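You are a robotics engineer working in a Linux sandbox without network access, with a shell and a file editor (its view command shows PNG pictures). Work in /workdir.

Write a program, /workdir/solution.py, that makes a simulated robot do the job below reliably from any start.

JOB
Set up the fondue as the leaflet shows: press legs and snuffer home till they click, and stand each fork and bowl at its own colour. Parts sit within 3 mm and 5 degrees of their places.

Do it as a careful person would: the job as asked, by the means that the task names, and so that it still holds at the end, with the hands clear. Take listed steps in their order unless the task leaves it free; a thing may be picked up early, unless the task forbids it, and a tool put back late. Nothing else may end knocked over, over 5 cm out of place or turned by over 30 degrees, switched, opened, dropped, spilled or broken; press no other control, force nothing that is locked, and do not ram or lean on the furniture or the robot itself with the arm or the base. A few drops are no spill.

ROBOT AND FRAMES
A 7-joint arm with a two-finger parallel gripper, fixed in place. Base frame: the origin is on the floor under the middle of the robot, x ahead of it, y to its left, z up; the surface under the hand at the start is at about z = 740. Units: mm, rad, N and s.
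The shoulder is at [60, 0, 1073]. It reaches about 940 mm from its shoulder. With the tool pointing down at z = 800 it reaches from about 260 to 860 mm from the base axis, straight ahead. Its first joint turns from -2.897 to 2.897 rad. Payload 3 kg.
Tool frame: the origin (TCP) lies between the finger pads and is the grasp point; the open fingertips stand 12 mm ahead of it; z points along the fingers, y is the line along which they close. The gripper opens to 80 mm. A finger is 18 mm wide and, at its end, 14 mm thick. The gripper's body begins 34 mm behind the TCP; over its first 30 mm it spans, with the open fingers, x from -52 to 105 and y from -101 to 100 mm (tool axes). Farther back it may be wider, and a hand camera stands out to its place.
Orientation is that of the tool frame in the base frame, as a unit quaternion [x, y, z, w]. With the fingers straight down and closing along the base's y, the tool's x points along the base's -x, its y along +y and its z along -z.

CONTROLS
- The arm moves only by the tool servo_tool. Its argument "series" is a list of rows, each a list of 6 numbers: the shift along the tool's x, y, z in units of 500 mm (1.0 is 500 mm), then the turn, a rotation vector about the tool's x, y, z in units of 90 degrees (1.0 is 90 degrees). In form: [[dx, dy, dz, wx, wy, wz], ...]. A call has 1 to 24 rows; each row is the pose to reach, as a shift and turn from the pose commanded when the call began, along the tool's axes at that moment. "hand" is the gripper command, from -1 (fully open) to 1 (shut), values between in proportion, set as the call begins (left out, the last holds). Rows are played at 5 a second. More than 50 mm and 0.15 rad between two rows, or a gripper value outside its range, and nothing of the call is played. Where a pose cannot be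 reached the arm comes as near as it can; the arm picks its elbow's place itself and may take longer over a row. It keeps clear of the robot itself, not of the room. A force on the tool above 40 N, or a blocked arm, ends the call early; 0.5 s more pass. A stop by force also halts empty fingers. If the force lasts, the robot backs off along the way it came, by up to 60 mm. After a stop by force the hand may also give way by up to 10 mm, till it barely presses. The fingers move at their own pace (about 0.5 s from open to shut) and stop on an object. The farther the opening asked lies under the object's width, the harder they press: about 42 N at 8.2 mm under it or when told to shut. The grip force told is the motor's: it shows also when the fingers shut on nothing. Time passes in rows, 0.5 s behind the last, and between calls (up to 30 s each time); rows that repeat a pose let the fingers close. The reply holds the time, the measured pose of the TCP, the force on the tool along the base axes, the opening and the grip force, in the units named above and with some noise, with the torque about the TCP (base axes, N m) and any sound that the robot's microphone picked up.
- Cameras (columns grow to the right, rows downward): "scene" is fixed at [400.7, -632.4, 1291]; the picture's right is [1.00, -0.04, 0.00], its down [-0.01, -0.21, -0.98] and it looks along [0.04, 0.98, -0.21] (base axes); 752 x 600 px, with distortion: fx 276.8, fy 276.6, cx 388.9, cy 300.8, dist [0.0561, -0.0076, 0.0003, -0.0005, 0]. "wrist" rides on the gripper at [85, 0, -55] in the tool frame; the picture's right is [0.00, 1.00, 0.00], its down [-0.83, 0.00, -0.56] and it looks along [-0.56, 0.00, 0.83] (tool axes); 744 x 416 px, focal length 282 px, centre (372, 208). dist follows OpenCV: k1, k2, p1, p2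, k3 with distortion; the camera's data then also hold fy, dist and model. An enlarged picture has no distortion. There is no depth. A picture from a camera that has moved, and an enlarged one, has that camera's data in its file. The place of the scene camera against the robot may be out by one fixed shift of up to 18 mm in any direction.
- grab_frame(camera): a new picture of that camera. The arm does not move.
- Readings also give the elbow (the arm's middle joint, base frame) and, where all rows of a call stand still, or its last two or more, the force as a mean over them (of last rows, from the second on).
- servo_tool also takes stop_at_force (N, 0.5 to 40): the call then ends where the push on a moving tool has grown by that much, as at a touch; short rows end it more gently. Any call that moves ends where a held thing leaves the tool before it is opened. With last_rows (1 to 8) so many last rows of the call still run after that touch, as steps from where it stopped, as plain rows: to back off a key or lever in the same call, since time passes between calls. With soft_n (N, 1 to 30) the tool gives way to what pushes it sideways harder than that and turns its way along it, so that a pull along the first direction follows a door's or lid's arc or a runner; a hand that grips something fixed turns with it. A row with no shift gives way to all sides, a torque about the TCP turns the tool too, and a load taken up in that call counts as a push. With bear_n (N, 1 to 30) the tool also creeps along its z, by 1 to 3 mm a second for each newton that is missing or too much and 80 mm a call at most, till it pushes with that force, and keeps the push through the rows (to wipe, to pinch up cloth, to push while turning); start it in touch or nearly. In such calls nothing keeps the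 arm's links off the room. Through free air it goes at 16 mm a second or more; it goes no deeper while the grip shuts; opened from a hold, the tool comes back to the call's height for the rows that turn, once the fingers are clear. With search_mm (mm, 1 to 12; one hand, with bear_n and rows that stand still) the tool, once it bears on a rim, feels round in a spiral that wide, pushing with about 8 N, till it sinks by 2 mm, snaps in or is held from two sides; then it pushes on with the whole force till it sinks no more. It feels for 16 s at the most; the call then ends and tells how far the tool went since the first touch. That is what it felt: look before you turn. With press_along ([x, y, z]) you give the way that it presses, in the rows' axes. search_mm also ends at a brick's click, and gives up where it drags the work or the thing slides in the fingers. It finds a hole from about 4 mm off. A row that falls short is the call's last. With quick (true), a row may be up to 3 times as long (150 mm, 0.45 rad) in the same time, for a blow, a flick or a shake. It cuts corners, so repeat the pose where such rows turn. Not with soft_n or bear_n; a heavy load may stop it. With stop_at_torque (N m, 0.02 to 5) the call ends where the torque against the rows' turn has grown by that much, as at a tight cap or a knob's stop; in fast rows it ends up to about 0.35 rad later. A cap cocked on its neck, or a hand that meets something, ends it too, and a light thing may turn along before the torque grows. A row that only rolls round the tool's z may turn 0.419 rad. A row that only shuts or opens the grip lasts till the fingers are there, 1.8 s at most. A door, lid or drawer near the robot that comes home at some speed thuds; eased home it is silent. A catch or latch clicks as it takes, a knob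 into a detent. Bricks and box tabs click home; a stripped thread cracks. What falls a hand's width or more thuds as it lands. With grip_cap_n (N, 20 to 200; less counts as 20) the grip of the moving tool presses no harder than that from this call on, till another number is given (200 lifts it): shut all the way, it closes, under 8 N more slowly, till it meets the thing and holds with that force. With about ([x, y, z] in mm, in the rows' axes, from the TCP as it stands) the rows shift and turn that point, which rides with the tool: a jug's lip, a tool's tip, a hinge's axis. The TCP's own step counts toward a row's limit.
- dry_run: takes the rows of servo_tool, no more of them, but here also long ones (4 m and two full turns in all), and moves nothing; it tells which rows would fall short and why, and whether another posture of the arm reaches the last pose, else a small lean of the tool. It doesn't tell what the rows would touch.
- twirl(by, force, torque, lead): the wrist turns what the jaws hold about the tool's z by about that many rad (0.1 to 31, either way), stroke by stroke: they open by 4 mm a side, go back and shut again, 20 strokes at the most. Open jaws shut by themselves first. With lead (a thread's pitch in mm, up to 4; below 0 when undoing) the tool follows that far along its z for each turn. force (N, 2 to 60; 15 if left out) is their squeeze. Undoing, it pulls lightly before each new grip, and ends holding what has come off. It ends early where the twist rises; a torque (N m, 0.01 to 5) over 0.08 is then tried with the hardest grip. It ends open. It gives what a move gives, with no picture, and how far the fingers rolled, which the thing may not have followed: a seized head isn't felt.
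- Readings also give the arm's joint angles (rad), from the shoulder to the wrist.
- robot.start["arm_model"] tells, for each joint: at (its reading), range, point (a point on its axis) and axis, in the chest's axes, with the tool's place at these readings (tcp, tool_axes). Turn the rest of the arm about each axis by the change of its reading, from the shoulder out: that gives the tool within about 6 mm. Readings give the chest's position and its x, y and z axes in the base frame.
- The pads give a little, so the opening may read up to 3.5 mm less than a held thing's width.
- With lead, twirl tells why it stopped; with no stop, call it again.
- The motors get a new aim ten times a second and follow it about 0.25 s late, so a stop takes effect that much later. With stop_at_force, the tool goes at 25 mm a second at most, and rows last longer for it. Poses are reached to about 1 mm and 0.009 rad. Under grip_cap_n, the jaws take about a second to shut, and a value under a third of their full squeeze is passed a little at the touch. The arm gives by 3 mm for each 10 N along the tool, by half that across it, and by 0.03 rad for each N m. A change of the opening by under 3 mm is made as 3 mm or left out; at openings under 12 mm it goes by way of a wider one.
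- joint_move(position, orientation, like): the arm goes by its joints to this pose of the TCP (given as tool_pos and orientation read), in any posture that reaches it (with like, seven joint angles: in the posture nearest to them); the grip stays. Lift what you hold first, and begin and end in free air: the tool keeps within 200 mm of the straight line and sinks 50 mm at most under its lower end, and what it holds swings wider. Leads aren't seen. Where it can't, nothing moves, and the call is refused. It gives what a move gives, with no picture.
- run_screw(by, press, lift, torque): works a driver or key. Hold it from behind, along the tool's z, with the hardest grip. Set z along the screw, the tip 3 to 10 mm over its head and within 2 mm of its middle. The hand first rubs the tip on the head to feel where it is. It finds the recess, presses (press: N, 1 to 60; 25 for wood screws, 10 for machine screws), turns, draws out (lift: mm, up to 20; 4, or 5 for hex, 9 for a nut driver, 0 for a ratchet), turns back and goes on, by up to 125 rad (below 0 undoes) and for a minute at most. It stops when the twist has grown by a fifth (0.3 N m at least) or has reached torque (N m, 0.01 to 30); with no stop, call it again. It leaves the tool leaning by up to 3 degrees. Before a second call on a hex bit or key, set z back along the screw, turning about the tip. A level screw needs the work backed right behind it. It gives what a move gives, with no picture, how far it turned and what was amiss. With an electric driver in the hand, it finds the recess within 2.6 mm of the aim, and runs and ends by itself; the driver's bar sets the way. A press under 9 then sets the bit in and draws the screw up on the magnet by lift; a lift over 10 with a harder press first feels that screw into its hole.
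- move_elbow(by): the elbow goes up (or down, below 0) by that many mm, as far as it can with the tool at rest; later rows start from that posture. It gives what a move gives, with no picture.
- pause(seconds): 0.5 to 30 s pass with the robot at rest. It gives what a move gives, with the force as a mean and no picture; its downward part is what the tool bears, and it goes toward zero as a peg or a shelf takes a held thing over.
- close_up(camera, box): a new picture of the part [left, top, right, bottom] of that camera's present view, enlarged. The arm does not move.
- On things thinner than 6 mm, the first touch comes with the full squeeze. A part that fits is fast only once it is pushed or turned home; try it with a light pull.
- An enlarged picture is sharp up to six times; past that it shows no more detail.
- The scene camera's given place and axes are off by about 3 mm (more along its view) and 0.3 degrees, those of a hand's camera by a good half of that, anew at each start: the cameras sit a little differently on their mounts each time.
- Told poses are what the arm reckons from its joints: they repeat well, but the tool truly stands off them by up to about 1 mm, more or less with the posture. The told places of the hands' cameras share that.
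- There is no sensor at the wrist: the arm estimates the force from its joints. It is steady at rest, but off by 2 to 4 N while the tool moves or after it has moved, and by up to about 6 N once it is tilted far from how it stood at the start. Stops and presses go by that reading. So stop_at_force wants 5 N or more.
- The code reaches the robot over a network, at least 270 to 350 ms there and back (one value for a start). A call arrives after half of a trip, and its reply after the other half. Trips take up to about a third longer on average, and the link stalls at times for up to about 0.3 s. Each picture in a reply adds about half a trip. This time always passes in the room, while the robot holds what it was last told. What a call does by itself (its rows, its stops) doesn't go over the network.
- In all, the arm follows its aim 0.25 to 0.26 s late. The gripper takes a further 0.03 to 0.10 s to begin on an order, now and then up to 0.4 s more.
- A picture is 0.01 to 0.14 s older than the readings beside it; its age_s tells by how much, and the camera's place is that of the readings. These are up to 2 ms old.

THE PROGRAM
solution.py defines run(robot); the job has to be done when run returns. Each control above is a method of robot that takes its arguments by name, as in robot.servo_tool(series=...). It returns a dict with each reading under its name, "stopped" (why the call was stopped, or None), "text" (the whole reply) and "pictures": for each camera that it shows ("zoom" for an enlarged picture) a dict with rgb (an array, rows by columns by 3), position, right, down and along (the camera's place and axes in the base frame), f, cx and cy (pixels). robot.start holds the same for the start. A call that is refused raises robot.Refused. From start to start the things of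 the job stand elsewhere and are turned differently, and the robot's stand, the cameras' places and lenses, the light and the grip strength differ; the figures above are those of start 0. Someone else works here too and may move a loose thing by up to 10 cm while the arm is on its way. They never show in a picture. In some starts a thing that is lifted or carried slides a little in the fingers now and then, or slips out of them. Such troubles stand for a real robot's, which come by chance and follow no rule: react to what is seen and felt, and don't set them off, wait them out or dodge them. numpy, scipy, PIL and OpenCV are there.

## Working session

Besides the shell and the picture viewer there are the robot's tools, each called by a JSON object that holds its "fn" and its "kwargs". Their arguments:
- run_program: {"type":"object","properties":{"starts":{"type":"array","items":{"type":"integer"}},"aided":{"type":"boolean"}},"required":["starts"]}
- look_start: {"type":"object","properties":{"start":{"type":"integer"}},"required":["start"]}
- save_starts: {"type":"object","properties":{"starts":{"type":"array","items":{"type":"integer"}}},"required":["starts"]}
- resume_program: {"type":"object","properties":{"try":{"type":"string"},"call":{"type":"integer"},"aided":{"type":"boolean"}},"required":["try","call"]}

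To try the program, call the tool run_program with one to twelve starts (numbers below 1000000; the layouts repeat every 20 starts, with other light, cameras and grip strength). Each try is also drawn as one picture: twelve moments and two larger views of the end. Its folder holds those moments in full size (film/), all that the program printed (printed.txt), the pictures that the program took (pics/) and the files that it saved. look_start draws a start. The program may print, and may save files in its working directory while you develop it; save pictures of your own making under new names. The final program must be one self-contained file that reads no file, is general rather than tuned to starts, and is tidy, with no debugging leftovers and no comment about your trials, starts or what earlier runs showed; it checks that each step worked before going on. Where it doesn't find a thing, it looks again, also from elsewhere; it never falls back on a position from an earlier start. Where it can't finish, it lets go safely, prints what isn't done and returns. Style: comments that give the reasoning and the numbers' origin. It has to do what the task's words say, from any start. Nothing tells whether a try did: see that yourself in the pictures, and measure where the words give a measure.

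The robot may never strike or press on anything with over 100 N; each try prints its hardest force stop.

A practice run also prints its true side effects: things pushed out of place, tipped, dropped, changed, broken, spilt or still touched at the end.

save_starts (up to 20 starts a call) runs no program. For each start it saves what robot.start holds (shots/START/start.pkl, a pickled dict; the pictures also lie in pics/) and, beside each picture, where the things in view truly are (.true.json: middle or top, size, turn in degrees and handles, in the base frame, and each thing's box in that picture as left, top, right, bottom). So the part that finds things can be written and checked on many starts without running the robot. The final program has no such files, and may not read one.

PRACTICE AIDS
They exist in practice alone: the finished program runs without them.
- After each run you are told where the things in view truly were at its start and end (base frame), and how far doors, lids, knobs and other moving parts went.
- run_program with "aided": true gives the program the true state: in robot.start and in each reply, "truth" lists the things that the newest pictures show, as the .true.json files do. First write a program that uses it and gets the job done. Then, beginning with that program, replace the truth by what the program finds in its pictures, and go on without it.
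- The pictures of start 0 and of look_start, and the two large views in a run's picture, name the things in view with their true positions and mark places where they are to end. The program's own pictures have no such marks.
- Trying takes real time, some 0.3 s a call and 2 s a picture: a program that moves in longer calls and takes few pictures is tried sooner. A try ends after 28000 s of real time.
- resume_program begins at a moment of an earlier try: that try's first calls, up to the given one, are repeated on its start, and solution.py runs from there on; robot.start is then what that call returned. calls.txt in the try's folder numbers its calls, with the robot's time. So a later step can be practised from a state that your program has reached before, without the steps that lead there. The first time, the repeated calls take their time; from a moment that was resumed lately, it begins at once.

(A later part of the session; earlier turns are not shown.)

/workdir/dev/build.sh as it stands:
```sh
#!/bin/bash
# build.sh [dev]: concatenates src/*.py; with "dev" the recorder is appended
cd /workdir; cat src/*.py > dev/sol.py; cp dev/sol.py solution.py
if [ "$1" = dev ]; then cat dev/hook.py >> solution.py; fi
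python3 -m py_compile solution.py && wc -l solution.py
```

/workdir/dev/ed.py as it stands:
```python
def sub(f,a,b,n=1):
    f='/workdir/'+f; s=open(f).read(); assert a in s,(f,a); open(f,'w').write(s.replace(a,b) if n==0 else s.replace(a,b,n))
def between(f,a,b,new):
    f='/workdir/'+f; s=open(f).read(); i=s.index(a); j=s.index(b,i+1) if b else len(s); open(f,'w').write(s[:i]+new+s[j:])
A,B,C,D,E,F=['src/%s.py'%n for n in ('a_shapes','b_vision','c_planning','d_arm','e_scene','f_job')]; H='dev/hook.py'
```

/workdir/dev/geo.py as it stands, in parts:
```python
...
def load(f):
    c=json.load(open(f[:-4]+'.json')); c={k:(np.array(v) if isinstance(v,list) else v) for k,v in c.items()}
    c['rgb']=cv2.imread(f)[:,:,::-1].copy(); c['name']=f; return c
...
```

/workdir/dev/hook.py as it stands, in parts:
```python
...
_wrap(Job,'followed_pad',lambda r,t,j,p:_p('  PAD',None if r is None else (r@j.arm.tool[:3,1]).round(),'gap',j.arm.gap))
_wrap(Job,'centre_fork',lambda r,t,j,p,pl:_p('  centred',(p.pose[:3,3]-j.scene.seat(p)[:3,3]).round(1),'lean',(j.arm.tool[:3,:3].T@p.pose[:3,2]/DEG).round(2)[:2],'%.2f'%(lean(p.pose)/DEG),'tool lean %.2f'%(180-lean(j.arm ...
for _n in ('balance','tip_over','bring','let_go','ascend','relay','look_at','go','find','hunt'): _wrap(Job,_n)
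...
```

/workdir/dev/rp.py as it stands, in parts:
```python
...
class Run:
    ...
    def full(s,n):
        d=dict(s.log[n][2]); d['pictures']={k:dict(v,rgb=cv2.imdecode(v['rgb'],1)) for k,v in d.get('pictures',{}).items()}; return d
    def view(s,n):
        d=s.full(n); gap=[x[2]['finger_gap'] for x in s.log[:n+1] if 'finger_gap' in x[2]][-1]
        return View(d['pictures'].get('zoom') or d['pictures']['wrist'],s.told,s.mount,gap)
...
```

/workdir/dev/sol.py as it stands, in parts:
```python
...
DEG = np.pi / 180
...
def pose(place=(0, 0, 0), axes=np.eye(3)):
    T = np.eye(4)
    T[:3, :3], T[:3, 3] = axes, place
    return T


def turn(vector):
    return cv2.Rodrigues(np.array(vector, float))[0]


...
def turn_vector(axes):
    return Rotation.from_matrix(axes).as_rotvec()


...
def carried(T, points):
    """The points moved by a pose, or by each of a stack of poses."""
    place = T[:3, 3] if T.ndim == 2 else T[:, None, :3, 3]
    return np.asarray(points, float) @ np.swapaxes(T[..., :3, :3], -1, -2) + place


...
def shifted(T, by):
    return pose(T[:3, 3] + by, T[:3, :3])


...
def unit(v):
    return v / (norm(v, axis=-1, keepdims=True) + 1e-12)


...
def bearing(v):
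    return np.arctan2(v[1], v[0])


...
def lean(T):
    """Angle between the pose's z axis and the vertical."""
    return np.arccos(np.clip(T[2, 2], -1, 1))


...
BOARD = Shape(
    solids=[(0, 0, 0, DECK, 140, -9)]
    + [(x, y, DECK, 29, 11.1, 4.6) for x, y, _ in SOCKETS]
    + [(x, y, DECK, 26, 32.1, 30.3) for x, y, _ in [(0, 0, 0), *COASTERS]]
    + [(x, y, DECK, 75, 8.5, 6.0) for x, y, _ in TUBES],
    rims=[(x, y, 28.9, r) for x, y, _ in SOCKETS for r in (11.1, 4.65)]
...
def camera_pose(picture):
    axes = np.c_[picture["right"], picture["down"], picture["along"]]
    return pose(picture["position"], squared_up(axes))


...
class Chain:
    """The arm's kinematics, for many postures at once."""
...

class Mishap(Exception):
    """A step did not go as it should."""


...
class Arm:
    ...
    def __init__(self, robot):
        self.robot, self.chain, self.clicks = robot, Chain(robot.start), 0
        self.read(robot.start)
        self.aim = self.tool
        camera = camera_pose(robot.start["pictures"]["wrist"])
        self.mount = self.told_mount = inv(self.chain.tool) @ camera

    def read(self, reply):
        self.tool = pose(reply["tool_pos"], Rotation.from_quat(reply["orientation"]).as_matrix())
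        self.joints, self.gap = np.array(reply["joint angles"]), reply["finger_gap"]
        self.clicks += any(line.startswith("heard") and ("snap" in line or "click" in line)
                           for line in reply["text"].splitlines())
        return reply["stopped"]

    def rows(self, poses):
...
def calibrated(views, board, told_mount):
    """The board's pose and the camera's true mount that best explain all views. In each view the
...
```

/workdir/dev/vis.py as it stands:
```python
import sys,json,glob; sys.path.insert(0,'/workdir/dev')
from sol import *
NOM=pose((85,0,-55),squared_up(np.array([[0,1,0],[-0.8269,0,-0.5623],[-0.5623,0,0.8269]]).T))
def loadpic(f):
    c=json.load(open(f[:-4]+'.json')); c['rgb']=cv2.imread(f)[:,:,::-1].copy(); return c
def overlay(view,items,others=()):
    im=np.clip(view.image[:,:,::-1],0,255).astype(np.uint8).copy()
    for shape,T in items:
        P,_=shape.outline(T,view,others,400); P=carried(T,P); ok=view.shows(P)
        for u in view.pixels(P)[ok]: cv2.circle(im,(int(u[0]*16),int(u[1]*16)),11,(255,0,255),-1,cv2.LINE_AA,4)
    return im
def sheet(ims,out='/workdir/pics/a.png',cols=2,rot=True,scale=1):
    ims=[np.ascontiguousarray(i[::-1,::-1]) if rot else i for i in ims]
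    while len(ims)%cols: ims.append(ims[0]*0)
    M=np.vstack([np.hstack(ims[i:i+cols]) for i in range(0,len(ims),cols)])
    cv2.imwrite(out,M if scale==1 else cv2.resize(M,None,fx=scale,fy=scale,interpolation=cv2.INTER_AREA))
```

```bash
cd /workdir && dev/x <<'EOF'
from rp import *
r=Run(24)
def tool(n):
    d=r.log[n][2]; return pose(d['tool_pos'],Rotation.from_quat(d['orientation']).as_matrix())
aim=None
for n,(k,kw,d) in enumerate(r.log[:100]):
    if n<5: continue
    if k=='servo_tool':
        s=np.array(kw['series']); T=tool(n)
        print(n,'servo',len(s),(T[:3,:3]@s[-1,:3]*500).round(1),(s[-1,3:]*90).round(2),kw.get('hand',''),'  ->',T[:3,3],(T[:2,2]/DEG).round(2),d['joint angles'],d['chest position'])
    elif k in('close_up','grab_frame') and kw['camera']=='wrist':
        p=list(d['pictures'].values())[0]; V=camera_pose(p)@inv(r.told); print(n,'      view',' '*30,V[:3,3].round(1),(V[:2,2]/DEG).round(2),p.get('age_s'))
EOF
```

```text
5 servo 1 [-0.  -2.9 -1.1] [ 0.17  0.12 -0.56]    -> [ 444.9  455.6 1029.9] [ 0.73 -4.86] [-0.283, 0.953, 1.557, 1.813, -0.99, 1.503, -1.534] [0.1, -0.0, 1073.0]
6 servo 3 [  0.  -0. -45.] [ 0. -0. -0.] 0.4   -> [445.1 454.8 984.6] [ 0.73 -4.86] [-0.274, 0.993, 1.494, 1.861, -1.045, 1.435, -1.508] [0.1, -0.0, 1073.0]
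7 servo 9 [  0.   -0.1 -25. ] [ 0. -0. -0.] 0.4   -> [445.8 454.5 959.7] [ 0.72 -4.98] [-0.264, 1.009, 1.452, 1.881, -1.073, 1.395, -1.497] [0.1, -0.0, 1073.0]
8       view                                [447.1 453.9 959.6] [ 0.75 -4.8 ] 0.05
9 servo 1 [-0.6  0.6 -0. ] [ 0. -0. -0.]    -> [444.8 455.9 959.6] [ 0.73 -4.86] [-0.262, 1.009, 1.452, 1.88, -1.072, 1.395, -1.496] [0.1, -0.0, 1073.0]
10 servo 1 [ 0. -0. -0.] [ 0. -0. -0.] 1.0   -> [444.9 455.8 959.6] [ 0.73 -4.86] [-0.262, 1.009, 1.452, 1.88, -1.073, 1.395, -1.496] [0.1, -0.0, 1073.0]
12 servo 7 [-1.   5.4 63.8] [ 0. -0. -0.]    -> [ 443.7  460.6 1023.6] [ 0.73 -4.86] [-0.265, 0.955, 1.539, 1.808, -0.993, 1.492, -1.529] [0.1, -0.0, 1073.0]
13 servo 2 [  4.5 -20.   -0.8] [ 4.63 -1.44  0.24]    -> [ 447.7  440.8 1024.7] [-0.25 -0.33] [-0.391, 0.981, 1.595, 1.904, -0.997, 1.412, -1.543] [0.1, -0.0, 1073.0]
14 servo 1 [ 0.9  0.5 -0.2] [-0. -0.  0.]    -> [ 449.5  441.4 1024.5] [-0.24 -0.21] [-0.387, 0.981, 1.592, 1.899, -0.998, 1.412, -1.545] [0.1, -0.0, 1073.0]
15 servo 1 [-0.6 -0.4 -0. ] [-0. -0.  0.]    -> [ 448.6  440.9 1024.4] [-0.24 -0.21] [-0.391, 0.981, 1.593, 1.904, -0.998, 1.41, -1.543] [0.1, -0.0, 1073.0]
16       view                                [ 450.   440.3 1024.2] [-0.19 -0.1 ] 0.052
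17       view                                [ 450.   440.3 1024.2] [-0.2 -0.1] 0.03
18 servo 1 [ 1.3 -0.1  0.1] [-0. -0.  0.]    -> [ 449.9  440.8 1024. ] [-0.24 -0.21] [-0.389, 0.981, 1.592, 1.901, -0.997, 1.41, -1.546] [0.1, -0.0, 1073.0]
20 servo 11 [ -0.1  -0.2 -62. ] [-0. -0.  0.]    -> [449.8 441.2 962. ] [-0.24 -0.21] [-0.365, 1.03, 1.491, 1.955, -1.079, 1.314, -1.513] [0.1, -0.0, 1073.0]
22 servo 1 [0. 0. 0.] [-0. -0.  0.] 0.44999999999999996   -> [449.8 441.2 962.3] [-0.24 -0.21] [-0.367, 1.028, 1.492, 1.955, -1.079, 1.316, -1.513] [0.1, -0.0, 1073.0]
23       view                                [451.1 440.4 962.3] [-0.22 -0.11] 0.024
24 servo 3 [ 0.1  0.1 34. ] [-0. -0.  0.]    -> [450.3 440.8 995.9] [-0.24 -0.21] [-0.382, 1.009, 1.552, 1.929, -1.038, 1.37, -1.529] [0.1, -0.0, 1073.0]
25       view                                [451.6 440.2 996. ] [-0.2  -0.11] 0.05
27 servo 1 [-0.  -0.7 35.1] [ 0.18  0.06 -0.5 ]    -> [ 449.8  440.5 1031.3] [-0.32  0.36] [-0.398, 0.99, 1.611, 1.899, -1.0, 1.421, -1.553] [0.0, 0.1, 1073.0]
28       view                                [ 451.2  439.8 1031.4] [-0.23  0.38] 0.042
29 servo 3 [ -0.2   0.2 -45. ] [-0.  0. -0.] 0.4   -> [450.2 440.3 986.1] [-0.32  0.36] [-0.384, 1.014, 1.536, 1.943, -1.049, 1.344, -1.534] [0.1, -0.0, 1073.0]
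30 servo 9 [ -0.1   0.1 -25. ] [-0.  0. -0.] 0.4   -> [449.7 440.7 961.5] [-0.32  0.36] [-0.374, 1.042, 1.497, 1.96, -1.091, 1.312, -1.518] [0.1, -0.0, 1073.0]
31       view                                [451.3 439.9 961.6] [-0.24  0.39] 0.031
32 servo 1 [-0. -0. -0.] [-0.  0. -0.] 1.0   -> [449.8 440.5 961.6] [-0.32  0.36] [-0.374, 1.042, 1.497, 1.96, -1.089, 1.314, -1.518] [0.1, -0.0, 1073.0]
34 servo 1 [ 0. -0.  2.] [-0.  0. -0.]    -> [449.8 440.7 962.9] [-0.32  0.36] [-0.374, 1.04, 1.501, 1.96, -1.087, 1.314, -1.52] [0.1, -0.0, 1073.0]
35 servo 1 [-0.7 -0.3  0.5] [-0.09  0.05  0.72]    -> [449.3 440.7 963.6] [-0.01 -0.11] [-0.37, 1.033, 1.499, 1.958, -1.086, 1.318, -1.503] [0.1, -0.0, 1073.0]
36 servo 1 [-1.   0.9 -0.1] [ 0. -0.  0.]    -> [448.3 440.9 963.4] [-0.12 -0.11] [-0.37, 1.031, 1.499, 1.96, -1.086, 1.318, -1.503] [0.1, -0.0, 1073.0]
37 servo 1 [0.2 0.7 0. ] [ 0. -0.  0.]    -> [448.4 441.8 963.2] [-0.12 -0.11] [-0.367, 1.033, 1.497, 1.957, -1.084, 1.318, -1.503] [0.1, -0.0, 1073.0]
38       view                                [449.9 441.  963.4] [-0.08 -0.02] 0.027
40 servo 3 [ 8.9 -0.9 -1.1] [-0.18 -2.58 -0.04]    -> [457.4 441.4 962.9] [-2.87  0.07] [-0.356, 1.054, 1.489, 1.911, -1.049, 1.34, -1.545] [0.1, -0.0, 1073.0]
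41 servo 1 [ 0. -0. -0.] [ 0. -0.  0.] 0.44999999999999996   -> [457.3 440.8 963. ] [-2.87  0.07] [-0.358, 1.054, 1.489, 1.913, -1.051, 1.339, -1.543] [0.1, -0.0, 1073.0]
42       view                                [458.9 440.1 962.8] [-2.77  0.12] 0.021
43 servo 3 [ 0.2  0.1 34. ] [ 0. -0.  0.]    -> [457.1 441.  996.7] [-2.87  0.07] [-0.37, 1.035, 1.546, 1.887, -1.012, 1.396, -1.555] [0.0, -0.0, 1073.0]
44       view                                [458.5 440.2 996.3] [-2.75  0.13] 0.031
46 servo 1 [ 8.5 -2.7 33.4] [ 0.22 -2.51  0.51]    -> [ 464.8  438.2 1030.7] [-4.99  0.81] [-0.379, 1.018, 1.588, 1.826, -0.942, 1.452, -1.592] [0.1, -0.0, 1073.0]
47       view                                [ 465.9  437.5 1030.4] [-4.87  0.84] 0.035
48 servo 1 [-1.1  0.3 -0.3] [-0.76  0.13  0.41]    -> [ 463.5  439.3 1030. ] [-4.95 -0.2 ] [-0.365, 1.011, 1.58, 1.813, -0.935, 1.466, -1.583] [0.1, -0.0, 1073.0]
49 servo 3 [  0.1  -0.2 -45. ] [ 0. -0.  0.] 0.4   -> [463.2 439.3 985.4] [-4.95 -0.2 ] [-0.356, 1.052, 1.518, 1.861, -0.995, 1.4, -1.564] [0.1, -0.0, 1073.0]
50 servo 9 [  0.   -0.1 -25. ] [ 0. -0.  0.] 0.4   -> [462.9 439.3 960.7] [-4.95 -0.2 ] [-0.349, 1.068, 1.478, 1.881, -1.021, 1.358, -1.557] [0.1, -0.0, 1073.0]
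51       view                                [464.5 438.6 960.6] [-4.97 -0.11] 0.044
52 servo 1 [ 1.  -0.9 -0. ] [ 0.78 -0.16  0.17]    -> [464.7 437.8 960.7] [-4.89  0.6 ] [-0.363, 1.072, 1.482, 1.892, -1.026, 1.344, -1.559] [0.1, -0.0, 1073.0]
53 servo 1 [-0.7  0.5 -0. ] [ 0.  0. -0.]    -> [464.3 438.2 960.7] [-4.89  0.6 ] [-0.361, 1.072, 1.482, 1.89, -1.025, 1.344, -1.559] [0.1, -0.0, 1073.0]
54 servo 1 [-0.  0.  0.] [ 0.  0. -0.] 1.0   -> [463.2 438.5 960.6] [-5.01  0.61] [-0.361, 1.07, 1.482, 1.894, -1.025, 1.342, -1.557] [0.1, -0.0, 1073.0]
56 servo 7 [ 5.5 -0.4 63.8] [ 0.  0. -0.]    -> [ 469.1  437.9 1024.5] [-5.01  0.61] [-0.374, 1.021, 1.573, 1.82, -0.946, 1.445, -1.592] [0.1, -0.0, 1073.0]
57 servo 2 [-21.1   2.3  -1.1] [ 0.15  5.04 -0.63]    -> [ 448.1  440.9 1025.1] [-0.1   0.24] [-0.396, 0.991, 1.604, 1.909, -1.007, 1.41, -1.529] [0.1, -0.0, 1073.0]
58 servo 1 [ 0.2 -0.9  0.1] [-0.  0.  0.]    -> [ 448.1  439.8 1025.1] [-0.21  0.24] [-0.4, 0.991, 1.604, 1.911, -1.005, 1.41, -1.531] [0.1, -0.0, 1073.0]
59       view                                [ 449.4  439.3 1024.8] [-0.2   0.29] 0.035
60       view                                [ 449.4  439.3 1024.8] [-0.2   0.29] 0.033
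61 servo 1 [ 1.3  0.5 -0.1] [-0.24  0.32  0.26]    -> [ 449.7  440.7 1025. ] [ 0.32 -0.37] [-0.389, 0.983, 1.597, 1.902, -1.007, 1.415, -1.522] [0.1, -0.0, 1073.0]
62 servo 1 [-1.   0.7 -0. ] [-0.  0.  0.]    -> [ 448.6  440.8 1024.9] [ 0.32 -0.37] [-0.391, 0.983, 1.597, 1.906, -1.007, 1.414, -1.52] [0.1, -0.0, 1073.0]
63 servo 1 [-0.1  0.6  0.1] [-0.  0.  0.]    -> [ 448.8  442.  1024.5] [ 0.32 -0.37] [-0.386, 0.983, 1.595, 1.902, -1.007, 1.415, -1.52] [0.1, -0.0, 1073.0]
64 servo 1 [-0.3 -0.4  0.4] [-0.  0.  0.]    -> [ 448.5  440.7 1025.7] [ 0.32 -0.37] [-0.391, 0.983, 1.599, 1.904, -1.005, 1.415, -1.52] [0.1, -0.0, 1073.0]
66 servo 11 [  0.1  -0.3 -64.7] [-0.  0.  0.]    -> [447.7 441.2 961. ] [ 0.32 -0.37] [-0.365, 1.031, 1.494, 1.962, -1.093, 1.318, -1.485] [0.1, -0.0, 1073.0]
67 servo 1 [ 1.7 -0.9 -0. ] [ 0.29 -0.29 -0.32]    -> [450.1 439.9 961. ] [-0.33  0.25] [-0.374, 1.038, 1.496, 1.962, -1.089, 1.311, -1.494] [0.1, -0.0, 1073.0]
68 servo 1 [ 0.6 -0.5 -0. ] [ 0. -0. -0.]    -> [450.1 439.9 961. ] [-0.33  0.25] [-0.375, 1.038, 1.496, 1.962, -1.089, 1.311, -1.494] [0.1, -0.0, 1073.0]
69 servo 1 [ 0.6 -0.5 -0. ] [ 0. -0. -0.]    -> [450.2 439.1 961. ] [-0.21  0.36] [-0.379, 1.038, 1.497, 1.963, -1.091, 1.311, -1.503] [0.0, -0.0, 1073.0]
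71 servo 1 [ 0. -0.  0.] [ 0. -0. -0.] 0.44999999999999996   -> [450.7 438.8 960.9] [-0.21  0.36] [-0.379, 1.04, 1.497, 1.963, -1.089, 1.311, -1.503] [0.1, -0.0, 1073.0]
72       view                                [451.8 438.2 960.8] [-0.21  0.35] 0.045
73 servo 2 [ 0.2  1.3 -0. ] [ 0. -0. -0.] 0.675   -> [450.8 440.5 960.8] [-0.21  0.24] [-0.374, 1.04, 1.496, 1.958, -1.089, 1.311, -1.503] [0.1, -0.0, 1073.0]
74 servo 1 [ 0. -0.  0.] [ 0. -0. -0.] 0.575   -> [450.8 440.4 960.9] [-0.21  0.36] [-0.374, 1.04, 1.496, 1.958, -1.089, 1.311, -1.503] [0.1, -0.0, 1073.0]
75       view                                [452.  439.6 961. ] [-0.23  0.36] 0.052
76 servo 1 [ 0. -0.  0.] [ 0. -0. -0.] 0.44999999999999996   -> [450.8 440.4 960.9] [-0.21  0.36] [-0.374, 1.04, 1.496, 1.958, -1.089, 1.311, -1.503] [0.1, -0.0, 1073.0]
77       view                                [452.  439.6 961. ] [-0.23  0.36] 0.042
78 servo 3 [ 0.1  0.  34. ] [ 0. -0. -0.]    -> [451.  440.  994.4] [-0.21  0.24] [-0.389, 1.005, 1.546, 1.936, -1.037, 1.354, -1.524] [0.1, -0.0, 1073.0]
79       view                                [452.1 439.2 994.1] [-0.23  0.35] 0.028
81 servo 1 [16.7 -1.3 34.8] [-0.27 -5.05 -2.  ]    -> [ 464.4  439.7 1031.2] [-5.23  0.74] [-0.372, 1.033, 1.593, 1.815, -0.949, 1.468, -1.623] [0.2, -0.0, 1073.0]
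82       view                                [ 465.9  438.9 1031.1] [-5.22  0.75] 0.023
83 servo 3 [ -0.1  -0.  -45. ] [-0. -0.  0.] 0.4   -> [465.1 439.2 985.8] [-5.24  0.63] [-0.365, 1.059, 1.522, 1.862, -0.995, 1.389, -1.609] [0.1, -0.0, 1073.0]
84 servo 9 [ -0.1  -0.  -25. ] [-0. -0.  0.] 0.4   -> [464.9 439.3 961. ] [-5.24  0.63] [-0.358, 1.075, 1.482, 1.883, -1.021, 1.347, -1.602] [0.1, -0.0, 1073.0]
85       view                                [466.2 438.5 960.8] [-5.18  0.75] 0.045
86 servo 1 [-1.1 -0.3  0. ] [-0. -0.  0.]    -> [463.5 438.1 961.3] [-5.12  0.62] [-0.363, 1.087, 1.491, 1.888, -1.033, 1.356, -1.595] [0.1, -0.1, 1073.0]
87 servo 1 [-0. -0. -0.] [-0. -0.  0.] 1.0   -> [463.7 438.5 961.1] [-5.24  0.63] [-0.361, 1.087, 1.491, 1.887, -1.033, 1.356, -1.597] [0.1, -0.0, 1073.0]
89 servo 1 [0. 0. 2.] [-0. -0.  0.]    -> [463.8 438.4 963.2] [-5.12  0.62] [-0.361, 1.084, 1.492, 1.887, -1.03, 1.358, -1.597] [0.1, -0.0, 1073.0]
90 servo 2 [-15.1   2.1  -1.1] [-0.12  4.76 -0.13]    -> [448.2 441.  963. ] [-0.33  0.25] [-0.374, 1.038, 1.501, 1.962, -1.084, 1.316, -1.534] [0.2, -0.0, 1073.0]
91 servo 1 [ 0.2 -1.1  0.3] [-0. -0. -0.]    -> [448.  439.7 963.1] [-0.33  0.25] [-0.377, 1.038, 1.503, 1.963, -1.084, 1.316, -1.534] [0.1, -0.0, 1073.0]
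92       view                                [449.4 439.2 963.1] [-0.39  0.29] 0.05
94 servo 1 [ 0. -0.  0.] [-0. -0. -0.] 0.44999999999999996   -> [448.7 439.7 963.1] [-0.46 -0.09] [-0.374, 1.037, 1.499, 1.958, -1.082, 1.321, -1.536] [0.1, -0.0, 1073.0]
95       view                                [450.  438.9 963.1] [-0.43 -0.03] 0.026
96 servo 3 [ 0.1  0.1 34. ] [-0. -0. -0.]    -> [448.8 439.5 997.8] [-0.46 -0.09] [-0.389, 1.018, 1.562, 1.932, -1.042, 1.379, -1.552] [0.0, -0.0, 1073.0]
97       view                                [450.2 438.6 997.4] [-0.41 -0.03] 0.046
99 servo 1 [0.  0.  9.2] [-0. -0. -0.]    -> [ 449.   439.  1006.7] [-0.58 -0.08] [-0.391, 1.009, 1.574, 1.923, -1.026, 1.391, -1.557] [0.1, -0.0, 1073.0]
```

```bash
cd /workdir && dev/x <<'EOF'
from rp import *
import glob
for run in (11,23):
  r=Run(run)
  def tool(n):
    d=r.log[n][2]; return pose(d['tool_pos'],Rotation.from_quat(d['orientation']).as_matrix())
  out=[];Ls=[]
  for n,(k,kw,d) in enumerate(r.log):
    if n and k in('close_up','grab_frame') and kw['camera']=='wrist' and r.log[n-1][0] in('servo_tool',):
        p=list(d['pictures'].values())[0]; C=camera_pose(p); T=tool(n-1)
        out.append((n,*(C[:3,3]-carried(T,(85,0,-55))),*(turn_vector(C[:3,:3]@(T[:3,:3]@r.told[:3,:3]).T)*1000),*T[:3,3],bearing(T[:3,0])/DEG,180-lean(T)/DEG, r.log[n-1][2]['joint angles'][0])); Ls.append((T,C))
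  out=np.array(out); print(out[::max(1,len(out)//22)]); print('mean',out[:,1:7].mean(0),'std',out[:,1:7].std(0))
  # fit position: R m + e
  A=np.vstack([np.c_[T[:3,:3],np.eye(3)] for T,C in Ls]); b=np.concatenate([C[:3,3]-T[:3,3] for T,C in Ls]); x=np.linalg.lstsq(A,b,rcond=None)[0]; print('m,e',x,'res',(A@x-b).reshape(-1,3).std(0))
  b=np.concatenate([turn_vector(C[:3,:3]@(T[:3,:3]@r.told[:3,:3]).T)*1000 for T,C in Ls]); x=np.linalg.lstsq(A,b,rcond=None)[0]; print('rot m,e',x,'res',(A@x-b).reshape(-1,3).std(0))
for s in range(0,20,2):
    st=pickle.load(open('/workdir/shots/%d/start.pkl'%s,'rb')); T=pose(st['tool_pos'],Rotation.from_quat(st['orientation']).as_matrix()); print(s,(inv(T)@camera_pose(st['pictures']['wrist']))[:3,3])
EOF
```

```text
[[   3.      0.52   -0.56   -0.21   -2.14   -3.82    2.25  511.2   371.5   934.3  -135.16   32.03    0.86]
 [   5.      0.51   -0.62   -0.06   -1.51   -0.45   -3.49  470.6   320.6   945.9   -60.02    7.75    0.77]
 [   7.      1.25   -0.4    -0.05   -1.82   -0.7     1.94  428.1   288.8   937.5  -135.09    8.18    0.73]
 [   9.      0.46   -0.45    0.26    2.03   -0.21    3.38  460.4   331.1   945.6   149.78    7.96    0.71]
 [  11.      1.88   -0.6    -0.4     1.4     3.03    1.64  248.6   522.7  1017.1   149.77   19.95    0.93]
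 [  19.      0.31   -0.71   -0.19    1.06   -0.92   -2.04  232.4   548.7  1016.5   -89.95   20.13    1.02]
 [  22.      0.6     0.62   -0.19   -0.11   -2.27   -0.63  671.3   109.9  1016.2   -90.08   20.03    0.42]
 [  32.      0.79   -0.2     0.17    0.28   -1.72   -2.76  655.5    86.6  1016.     15.17   19.88    0.12]
 [  39.      0.37   -0.81   -0.77    1.25   -0.78   -2.54  687.3    81.2  1017.    134.85   19.73    0.09]
 [  45.      0.12   -0.06   -0.77   -1.24   -1.24   -1.06  651.6   -49.2   838.5  -142.3     0.26   -0.13]
 [  48.      0.78   -0.54   -0.42    0.48   -0.72    1.44  651.4   -49.4   768.1  -142.44    0.36   -0.12]
 [  56.      0.38   -0.71   -0.4     0.66   -0.66    1.11  468.1   326.    805.   -142.55    0.      0.52]
 [  62.      0.44   -0.11   -0.44    0.61   -0.5     0.4   467.1   325.1   854.1  -142.44    0.47    0.48]
 [  64.      0.21    0.23   -0.11   -1.22   -1.48   -1.02  714.4    13.5   841.1  -135.08    0.41   -0.03]
 [  69.      0.49   -0.39   -0.6     0.25   -1.     -0.01  715.6    14.3   770.2  -134.61    0.     -0.03]
 [  76.      0.08   -0.22   -0.16    0.94   -1.47   -0.28  468.5   324.4   832.6  -135.08    0.11    0.45]
 [  83.      0.54   -0.27   -0.16    0.35    0.95   -0.32  467.5   324.5   881.2  -134.97    0.46    0.43]
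 [  85.      0.84   -0.47   -0.04    0.14    0.79    0.51  483.8   343.4   971.3  -135.23   19.99    0.46]
 [  90.      0.7    -0.29   -0.42    2.2    -0.43   -0.86  444.7   331.1   971.7   -15.02   20.25    0.41]
 [  95.      0.81   -0.45   -1.6     0.23   -1.02   -2.2   579.1   111.5   972.9   -15.04   20.23    0.16]
 [ 102.      0.63   -0.28   -0.37   -0.75    0.72   -0.59  609.5    83.6   971.5   105.48   19.92   -0.02]
 [ 107.      1.02   -0.76   -0.25    2.05    1.26   -0.12  260.5   437.4   970.3   120.22   19.72    0.47]
 [ 112.      0.73   -0.21   -0.35    2.18    0.21   -4.31  262.7   511.8   871.1  -164.37    5.76    0.63]]
mean [ 0.63 -0.36 -0.33  0.32 -0.54 -0.42] std [0.38 0.32 0.37 1.26 1.32 1.87]
m,e [ 85.     0.09 -55.34   0.65  -0.4   -0.66] res [0.36 0.32 0.37]
rot m,e [-0.13  0.66  2.44  0.52 -0.79  1.96] res [1.16 1.18 1.86]
[[   4.      0.48   -0.4    -0.5    -0.02   -0.83   -1.28  446.    457.7  1031.6    -7.75    4.81   -0.28]
 [  52.      0.91   -0.27   -0.45    0.75    0.6     0.8   450.7   441.5   996.5    -5.5     0.26   -0.38]
 [  98.      0.93   -0.45   -0.2     0.36   -0.17   -0.54  493.7   440.3   963.3    22.96    0.     -0.34]
 [ 152.      0.95   -0.15   -0.37    1.87    0.05    0.46  493.3   439.3   962.2    24.71    0.16   -0.2 ]
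 [ 205.      0.77   -0.29   -0.13    1.68   -0.15    0.78  493.7   440.4   963.3    23.65    0.16   -0.18]
 [ 256.      0.79   -0.24   -0.59    1.08   -0.69   -0.75  543.3   405.8   960.2   -15.16    5.69   -0.07]
 [ 311.      1.38   -0.41    0.24   -0.3    -0.38   -0.57  535.    421.6   962.8   -34.8     0.26    0.09]
 [ 356.      0.59    0.28   -0.16    0.44   -0.25    0.63  567.9   389.5   963.9    36.98    0.34   -0.1 ]
 [ 402.      0.8    -0.16   -0.17    2.25   -1.43    0.01  562.6   402.2   975.2   -45.28    7.98   -0.26]
 [ 450.      0.73   -0.7    -0.13    1.31   -0.71   -1.69  584.3   346.6   996.8    22.15    0.36   -0.51]
 [ 508.      1.03   -0.67   -0.43    0.99   -0.78   -2.96  569.6   342.   1030.9    20.67    4.71   -0.58]
 [ 558.      0.58   -0.71    0.09    0.47   -1.11   -0.68  573.8   358.5   976.1   -74.99    8.24   -0.21]
 [ 612.      0.87   -0.69   -0.32    0.84    0.68   -0.77  584.1   300.6   962.7     8.26    0.23   -0.58]
 [ 660.      0.86   -0.37    0.02    0.45   -1.27   -0.95  494.3   438.7   996.5    12.74    0.26   -0.3 ]
 [ 713.      0.76   -0.43   -0.03    0.63    0.68    1.03  496.    438.6   962.   -167.26    0.7     0.36]
 [ 765.      0.33   -0.03   -0.26   -0.05    0.39    0.32  496.2   437.9   962.4  -170.36    0.62    0.35]
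 [ 811.      0.78   -0.7    -0.09   -1.14   -0.05    3.3   571.5   343.1  1030.7  -157.93    4.13    0.17]
 [ 874.      0.52   -0.41   -0.27    0.86   -1.68   -0.04  568.7   349.4   976.3   -45.15    7.91   -0.36]
 [ 923.      0.5    -0.25   -0.33    0.19    0.06   -0.66  584.5   346.    963.8  -157.4     0.46    1.4 ]
 [ 968.      0.54   -0.42   -0.15   -0.27   -0.7     0.55  483.6   340.1  1054.   -135.01   19.62    1.55]
 [1015.      0.92   -0.53   -0.56    0.66    0.47   -0.35  585.5   346.6   963.4    13.1     0.26    1.05]
 [1070.      0.65   -0.43   -0.3     1.74   -1.21    0.09  586.1   347.7   963.8    21.9     0.16    0.42]
 [1122.      0.74   -0.06   -0.03    0.49   -0.48    1.44  586.4   346.8   996.7    18.64    0.11    0.01]]
mean [ 0.74 -0.33 -0.27  0.53 -0.43 -0.05] std [0.22 0.22 0.21 0.99 0.94 1.35]
m,e [ 85.06   0.01 -54.81   0.74  -0.32  -0.08] res [0.21 0.21 0.21]
rot m,e [ 0.44  0.2   1.57  0.5  -0.34  1.5 ] res [0.84 0.93 1.34]
0 [ 85.3   -0.83 -54.5 ]
2 [ 85.9   0.3 -54.9]
4 [ 85.4    0.43 -54.9 ]
6 [ 84.6   1.1 -54.6]
8 [ 85.6    0.91 -54.6 ]
10 [ 84.3  -0.9 -54.6]
12 [ 84.6   1.1 -54.6]
14 [ 85.   -0.9 -54.6]
16 [ 84.51   0.83 -54.63]
18 [ 85.9  -0.4 -54.7]
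```

```bash
cd /workdir && dev/x <<'EOF'
from rp import *
r=Run(24)
ims=[]
for n in (21,39,70,93,88,153):
    p=r.full(n)['pictures']['zoom']; im=p['rgb']; print(im.shape,p['f']); ims.append(cv2.resize(im[60:480,200:560],None,fx=1.4,fy=1.4,interpolation=cv2.INTER_CUBIC))
cv2.imwrite('/tmp/m.png',np.vstack([np.hstack(ims[:3]),np.hstack(ims[3:])])[:,:,::-1])
EOF
```

```text
(599, 752, 3) 1642.0
(599, 752, 3) 1642.0
(599, 752, 3) 1642.0
(599, 752, 3) 1642.0
(599, 752, 3) 1642.0
(599, 752, 3) 1640.9
```

View /tmp/m.png

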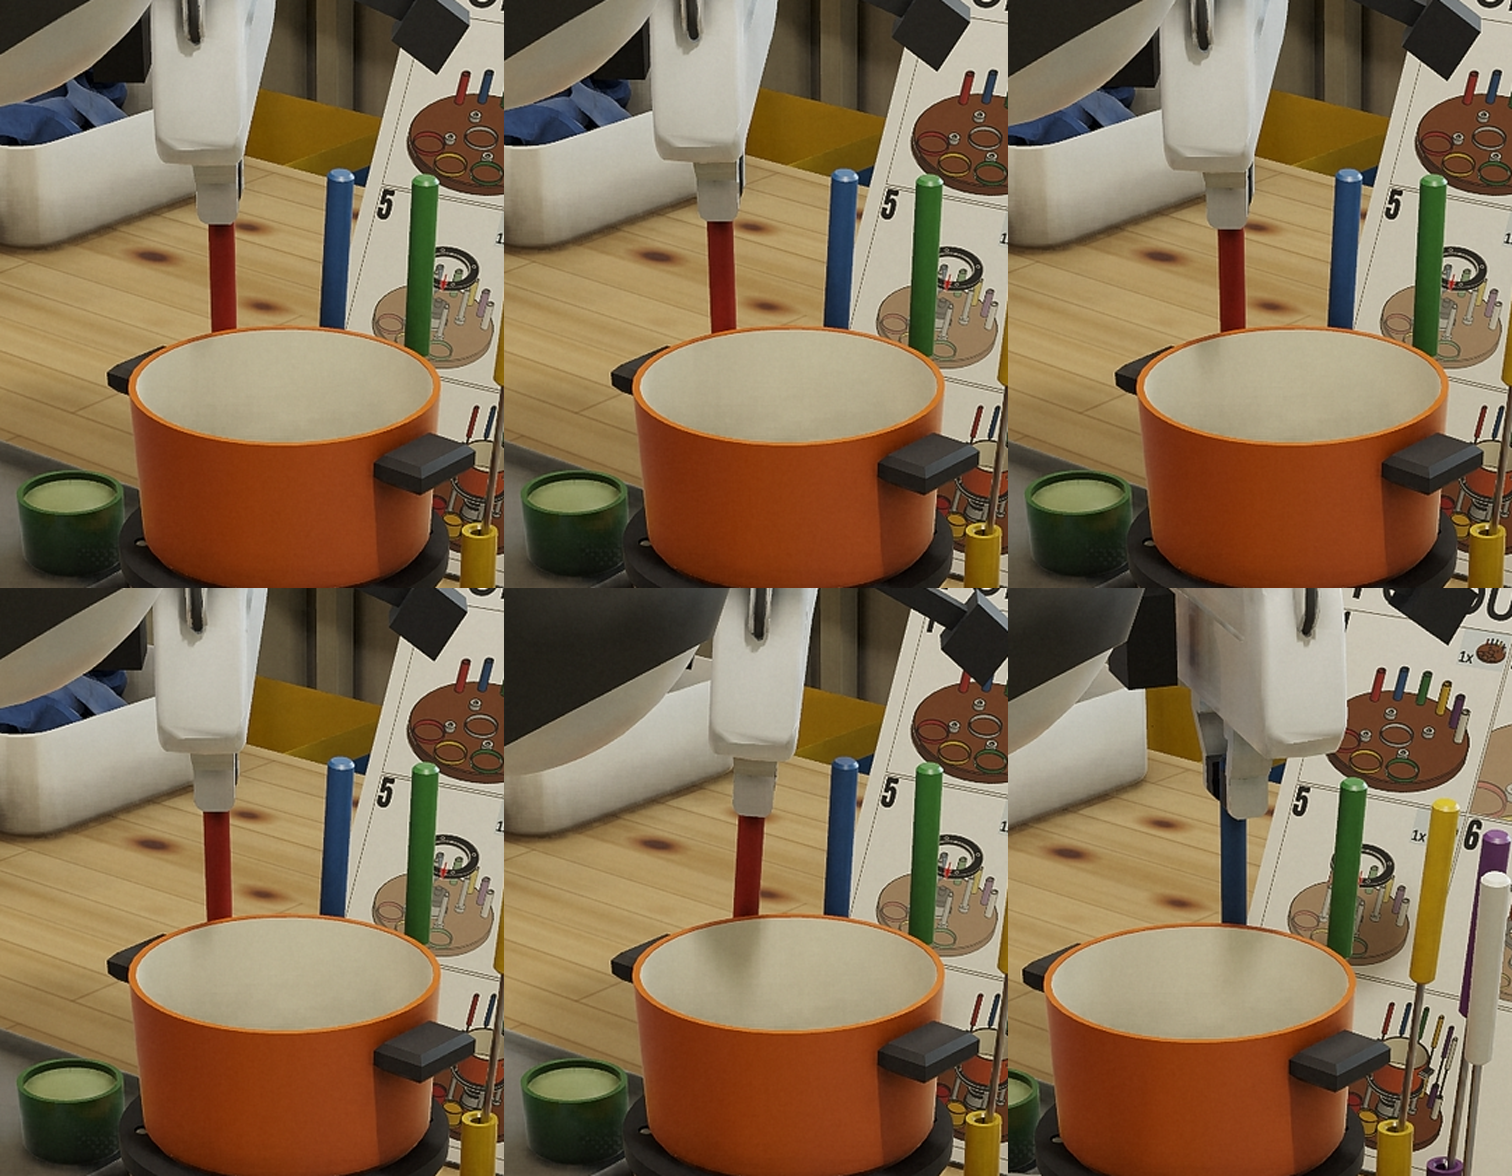

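```bash
cd /workdir && dev/x <<'EOF'
from rp import *
r=Run(24)
def tool(n):
    while 'tool_pos' not in r.log[n][2]: n-=1
    d=r.log[n][2]; return pose(d['tool_pos'],Rotation.from_quat(d['orientation']).as_matrix())
for n,tag in ((11,'pinched leaning'),(19,'HIGH'),(21,'B stood'),(33,'pinched standing'),(39,'K centred'),(55,'pinched +5'),(65,'HIGH'),(70,'C fell +'),(88,'pinched +5'),(93,'A fell -'),(107,'pinched -5'),(115,'HIGH miss')):
    p=r.full(n)['pictures']['zoom']; im=p['rgb'].astype(float); red=(im[...,0]-im[...,1]*1.0)/(im.sum(2)+20)
    g=im[...,1]/(im[...,0]+5)
    rows=[];
    for y in range(100,292):
        m=(g[y,335:410]<0.3)&(im[y,335:410,0]>40); xs=np.nonzero(m)[0]
        if 15<=len(xs)<=22 and xs[-1]-xs[0]<22:
            a,b=xs[0]+335,xs[-1]+335; G=im[y,:,1]
            def edge(x0,s):
                seg=np.array([G[x0+s*k] for k in range(-2,5)]); lo,hi=seg[0],seg[-2:].mean(); t=(seg-lo)/(hi-lo+1e-6); return x0+s*(-2.5+(1-np.clip(t,0,1)).sum())
            rows.append((y,(edge(a,-1)+edge(b,1))/2))
    rows=np.array(rows)[3:-3]; c=np.polyfit(rows[:,0],rows[:,1],1); res=rows[:,1]-np.polyval(c,rows[:,0]); k=abs(res)<max(0.3,2*np.median(abs(res))); c=np.polyfit(rows[k,0],rows[k,1],1)
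    C=camera_pose(p); rays=[C[:3,:3]@np.array([(np.polyval(c,y)+.5-p['cx'])/p['f'],(y+.5-p['cy'])/p['f'],1]) for y in (rows[0,0],rows[-1,0])]
    T=tool(n); nrm=unit(np.cross(*rays)); nrm*=np.sign(nrm[0])
    print(n,tag,'rows',rows[0,0],rows[-1,0],'lean toward +x %.2f'%(-nrm[2]/DEG),'tool lean %.2f'%((-T[:3,2]@(nrm*(1,1,0)))/DEG),'tcp - plane %.1f'%((T[:3,3]-C[:3,3])@nrm))
EOF
```

```text
11 pinched leaning rows 220.0 288.0 lean toward +x -0.80 tool lean -0.85 tcp - plane 10.2
19 HIGH rows 119.0 197.0 lean toward +x 0.05 tool lean 0.24 tcp - plane 10.3
21 B stood rows 226.0 288.0 lean toward +x 0.55 tool lean 0.23 tcp - plane 10.0
33 pinched standing rows 232.0 288.0 lean toward +x 0.14 tool lean 0.34 tcp - plane 11.1
39 K centred rows 225.0 288.0 lean toward +x 0.03 tool lean 0.12 tcp - plane 11.2
55 pinched +5 rows 230.0 288.0 lean toward +x 5.32 tool lean 5.02 tcp - plane 9.6
65 HIGH rows 117.0 196.0 lean toward +x 0.09 tool lean -0.33 tcp - plane 9.9
70 C fell + rows 229.0 288.0 lean toward +x 0.66 tool lean 0.22 tcp - plane 9.8
88 pinched +5 rows 229.0 288.0 lean toward +x 5.37 tool lean 5.25 tcp - plane 10.0
93 A fell - rows 225.0 288.0 lean toward +x 0.35 tool lean 0.34 tcp - plane 10.6Traceback (most recent call last):
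  File "/workdir/dev/_tmp6754.py", line 17, in <module>
    rows=np.array(rows)[3:-3]; c=np.polyfit(rows[:,0],rows[:,1],1); res=rows[:,1]-np.polyval(c,rows[:,0]); k=abs(res)<max(0.3,2*np.median(abs(res))); c=np.polyfit(rows[k,0],rows[k,1],1)
                                 ~~~~~~~~~~^^^^^^^^^^^^^^^^^^^^^^^
    raise TypeError("expected non-empty vector for x")
TypeError: expected non-empty vector for x
```

```bash
cd /workdir && dev/x <<'EOF'
from ed import *
sub(D,'''        self.robot, self.chain, self.clicks = robot, Chain(robot.start), 0
        self.read(robot.start)
        self.aim = self.tool
        camera = camera_pose(robot.start["pictures"]["wrist"])
        self.mount = self.told_mount = inv(self.chain.tool) @ camera

    def read(self, reply):
        self.tool = pose(reply["tool_pos"], Rotation.from_quat(reply["orientation"]).as_matrix())
''','''        self.robot, self.chain, self.clicks = robot, Chain(robot.start), 0
        # The pictures' places and the tool's readings differ by a fixed shift of about 1 mm in the
        # base frame. It is added to all readings, or it would count twice after a half turn.
        camera = camera_pose(robot.start["pictures"]["wrist"])
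        self.bias = camera[:3, 3] - carried(self.chain.tool, CAMERA)
        self.mount = self.told_mount = inv(shifted(self.chain.tool, self.bias)) @ camera
        self.read(robot.start)
        self.aim = self.tool

    def read(self, reply):
        self.tool = pose(self.bias + reply["tool_pos"],
                         Rotation.from_quat(reply["orientation"]).as_matrix())
''')
sub(D,'''class Mishap(Exception):''','''CAMERA = (85, 0, -55)  # the wrist camera's place in the tool frame, as the task gives it


class Mishap(Exception):''')
EOF
dev/build.sh; dev/x <<'EOF'
from rp import *
r=Run(12); print(r.told[:3,3],r.job.arm.bias)
vs=[n for n,(k,kw,d) in enumerate(r.log[:12]) if k=='grab_frame']; print(vs)
r.mount=r.told
views=[r.view(n) for n in vs[-4:]]
B,m=calibrated(views,r.B,r.told); print(r.B[:3,3],B[:3,3],bearing(B[:3,0])/DEG,(inv(r.told)@m)[:3,3],turn_vector((inv(r.told)@m)[:3,:3])*1000)
import subprocess; print(subprocess.getoutput('grep BOARD /workdir/runs/01[12]_start3/printed.txt | cut -c1-150'))
r=Run(11); vs=[n for n,(k,kw,d) in enumerate(r.log[:10]) if k=='grab_frame']; print(vs)
r.mount=r.told
views=[r.view(n) for n in vs[-4:]]
B,m=calibrated(views,r.B,r.told); print(r.B[:3,3],B[:3,3],bearing(B[:3,0])/DEG,(inv(r.told)@m)[:3,3],turn_vector((inv(r.told)@m)[:3,:3])*1000)
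EOF
```

```text
1814 solution.py
[ 85.   0. -55.] [ 0.57 -0.35 -0.34]
[1, 3, 5, 7, 9, 11]
[467.3 325.7 740.4] [467.39 325.75 740.04] -44.99231080835987 [-0.11 -0.06 -2.98] [-1.91 -3.51  1.35]
/workdir/runs/011_start3/printed.txt:[9 21s] BOARD [467.3 325.8 740.5] -44.84 mount [-0.72  0.56 -3.31] [-0.0003 -0.001   0.0001] ['white fork', 'purp
/workdir/runs/012_start3/printed.txt:[9 22s] BOARD [467.3 325.7 740.4] -44.84 mount [-0.75  0.54 -3.24] [-0.0002 -0.001   0.    ] ['white fork', 'purp
[1, 3, 5, 7, 9]
[467.3 325.8 740.5] [467.33 325.74 740.52] -44.842197006593835 [-0.7   0.57 -3.31] [-0.22 -1.09 -0.02]
```

{"fn": "save_starts", "kwargs": {"starts": [900001,900002,900003,900004,900005,900006]}}

```text
shots/900001: start.pkl, pics/000_scene.true.json, pics/000_wrist.true.json
shots/900002: start.pkl, pics/000_scene.true.json, pics/000_wrist.true.json
shots/900003: start.pkl, pics/000_scene.true.json, pics/000_wrist.true.json
shots/900004: start.pkl, pics/000_scene.true.json, pics/000_wrist.true.json
shots/900005: start.pkl, pics/000_scene.true.json, pics/000_wrist.true.json
shots/900006: start.pkl, pics/000_scene.true.json, pics/000_wrist.true.json
```

```bash
cd /workdir; ls; ls runs | tail -5; wc -l src/*.py; cat dev/build.sh
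```

```text
__pycache__
dev
pics
runs
shots
solution.py
src
start0
020_start3
021_start3
022_start3
023_start3
024_start3
  321 src/a_shapes.py
  255 src/b_vision.py
  214 src/c_planning.py
  142 src/d_arm.py
  214 src/e_scene.py
  668 src/f_job.py
 1814 total
#!/bin/bash
# build.sh [dev]: concatenates src/*.py; with "dev" the recorder is appended
cd /workdir; cat src/*.py > dev/sol.py; cp dev/sol.py solution.py
if [ "$1" = dev ]; then cat dev/hook.py >> solution.py; fi
python3 -m py_compile solution.py && wc -l solution.py
```

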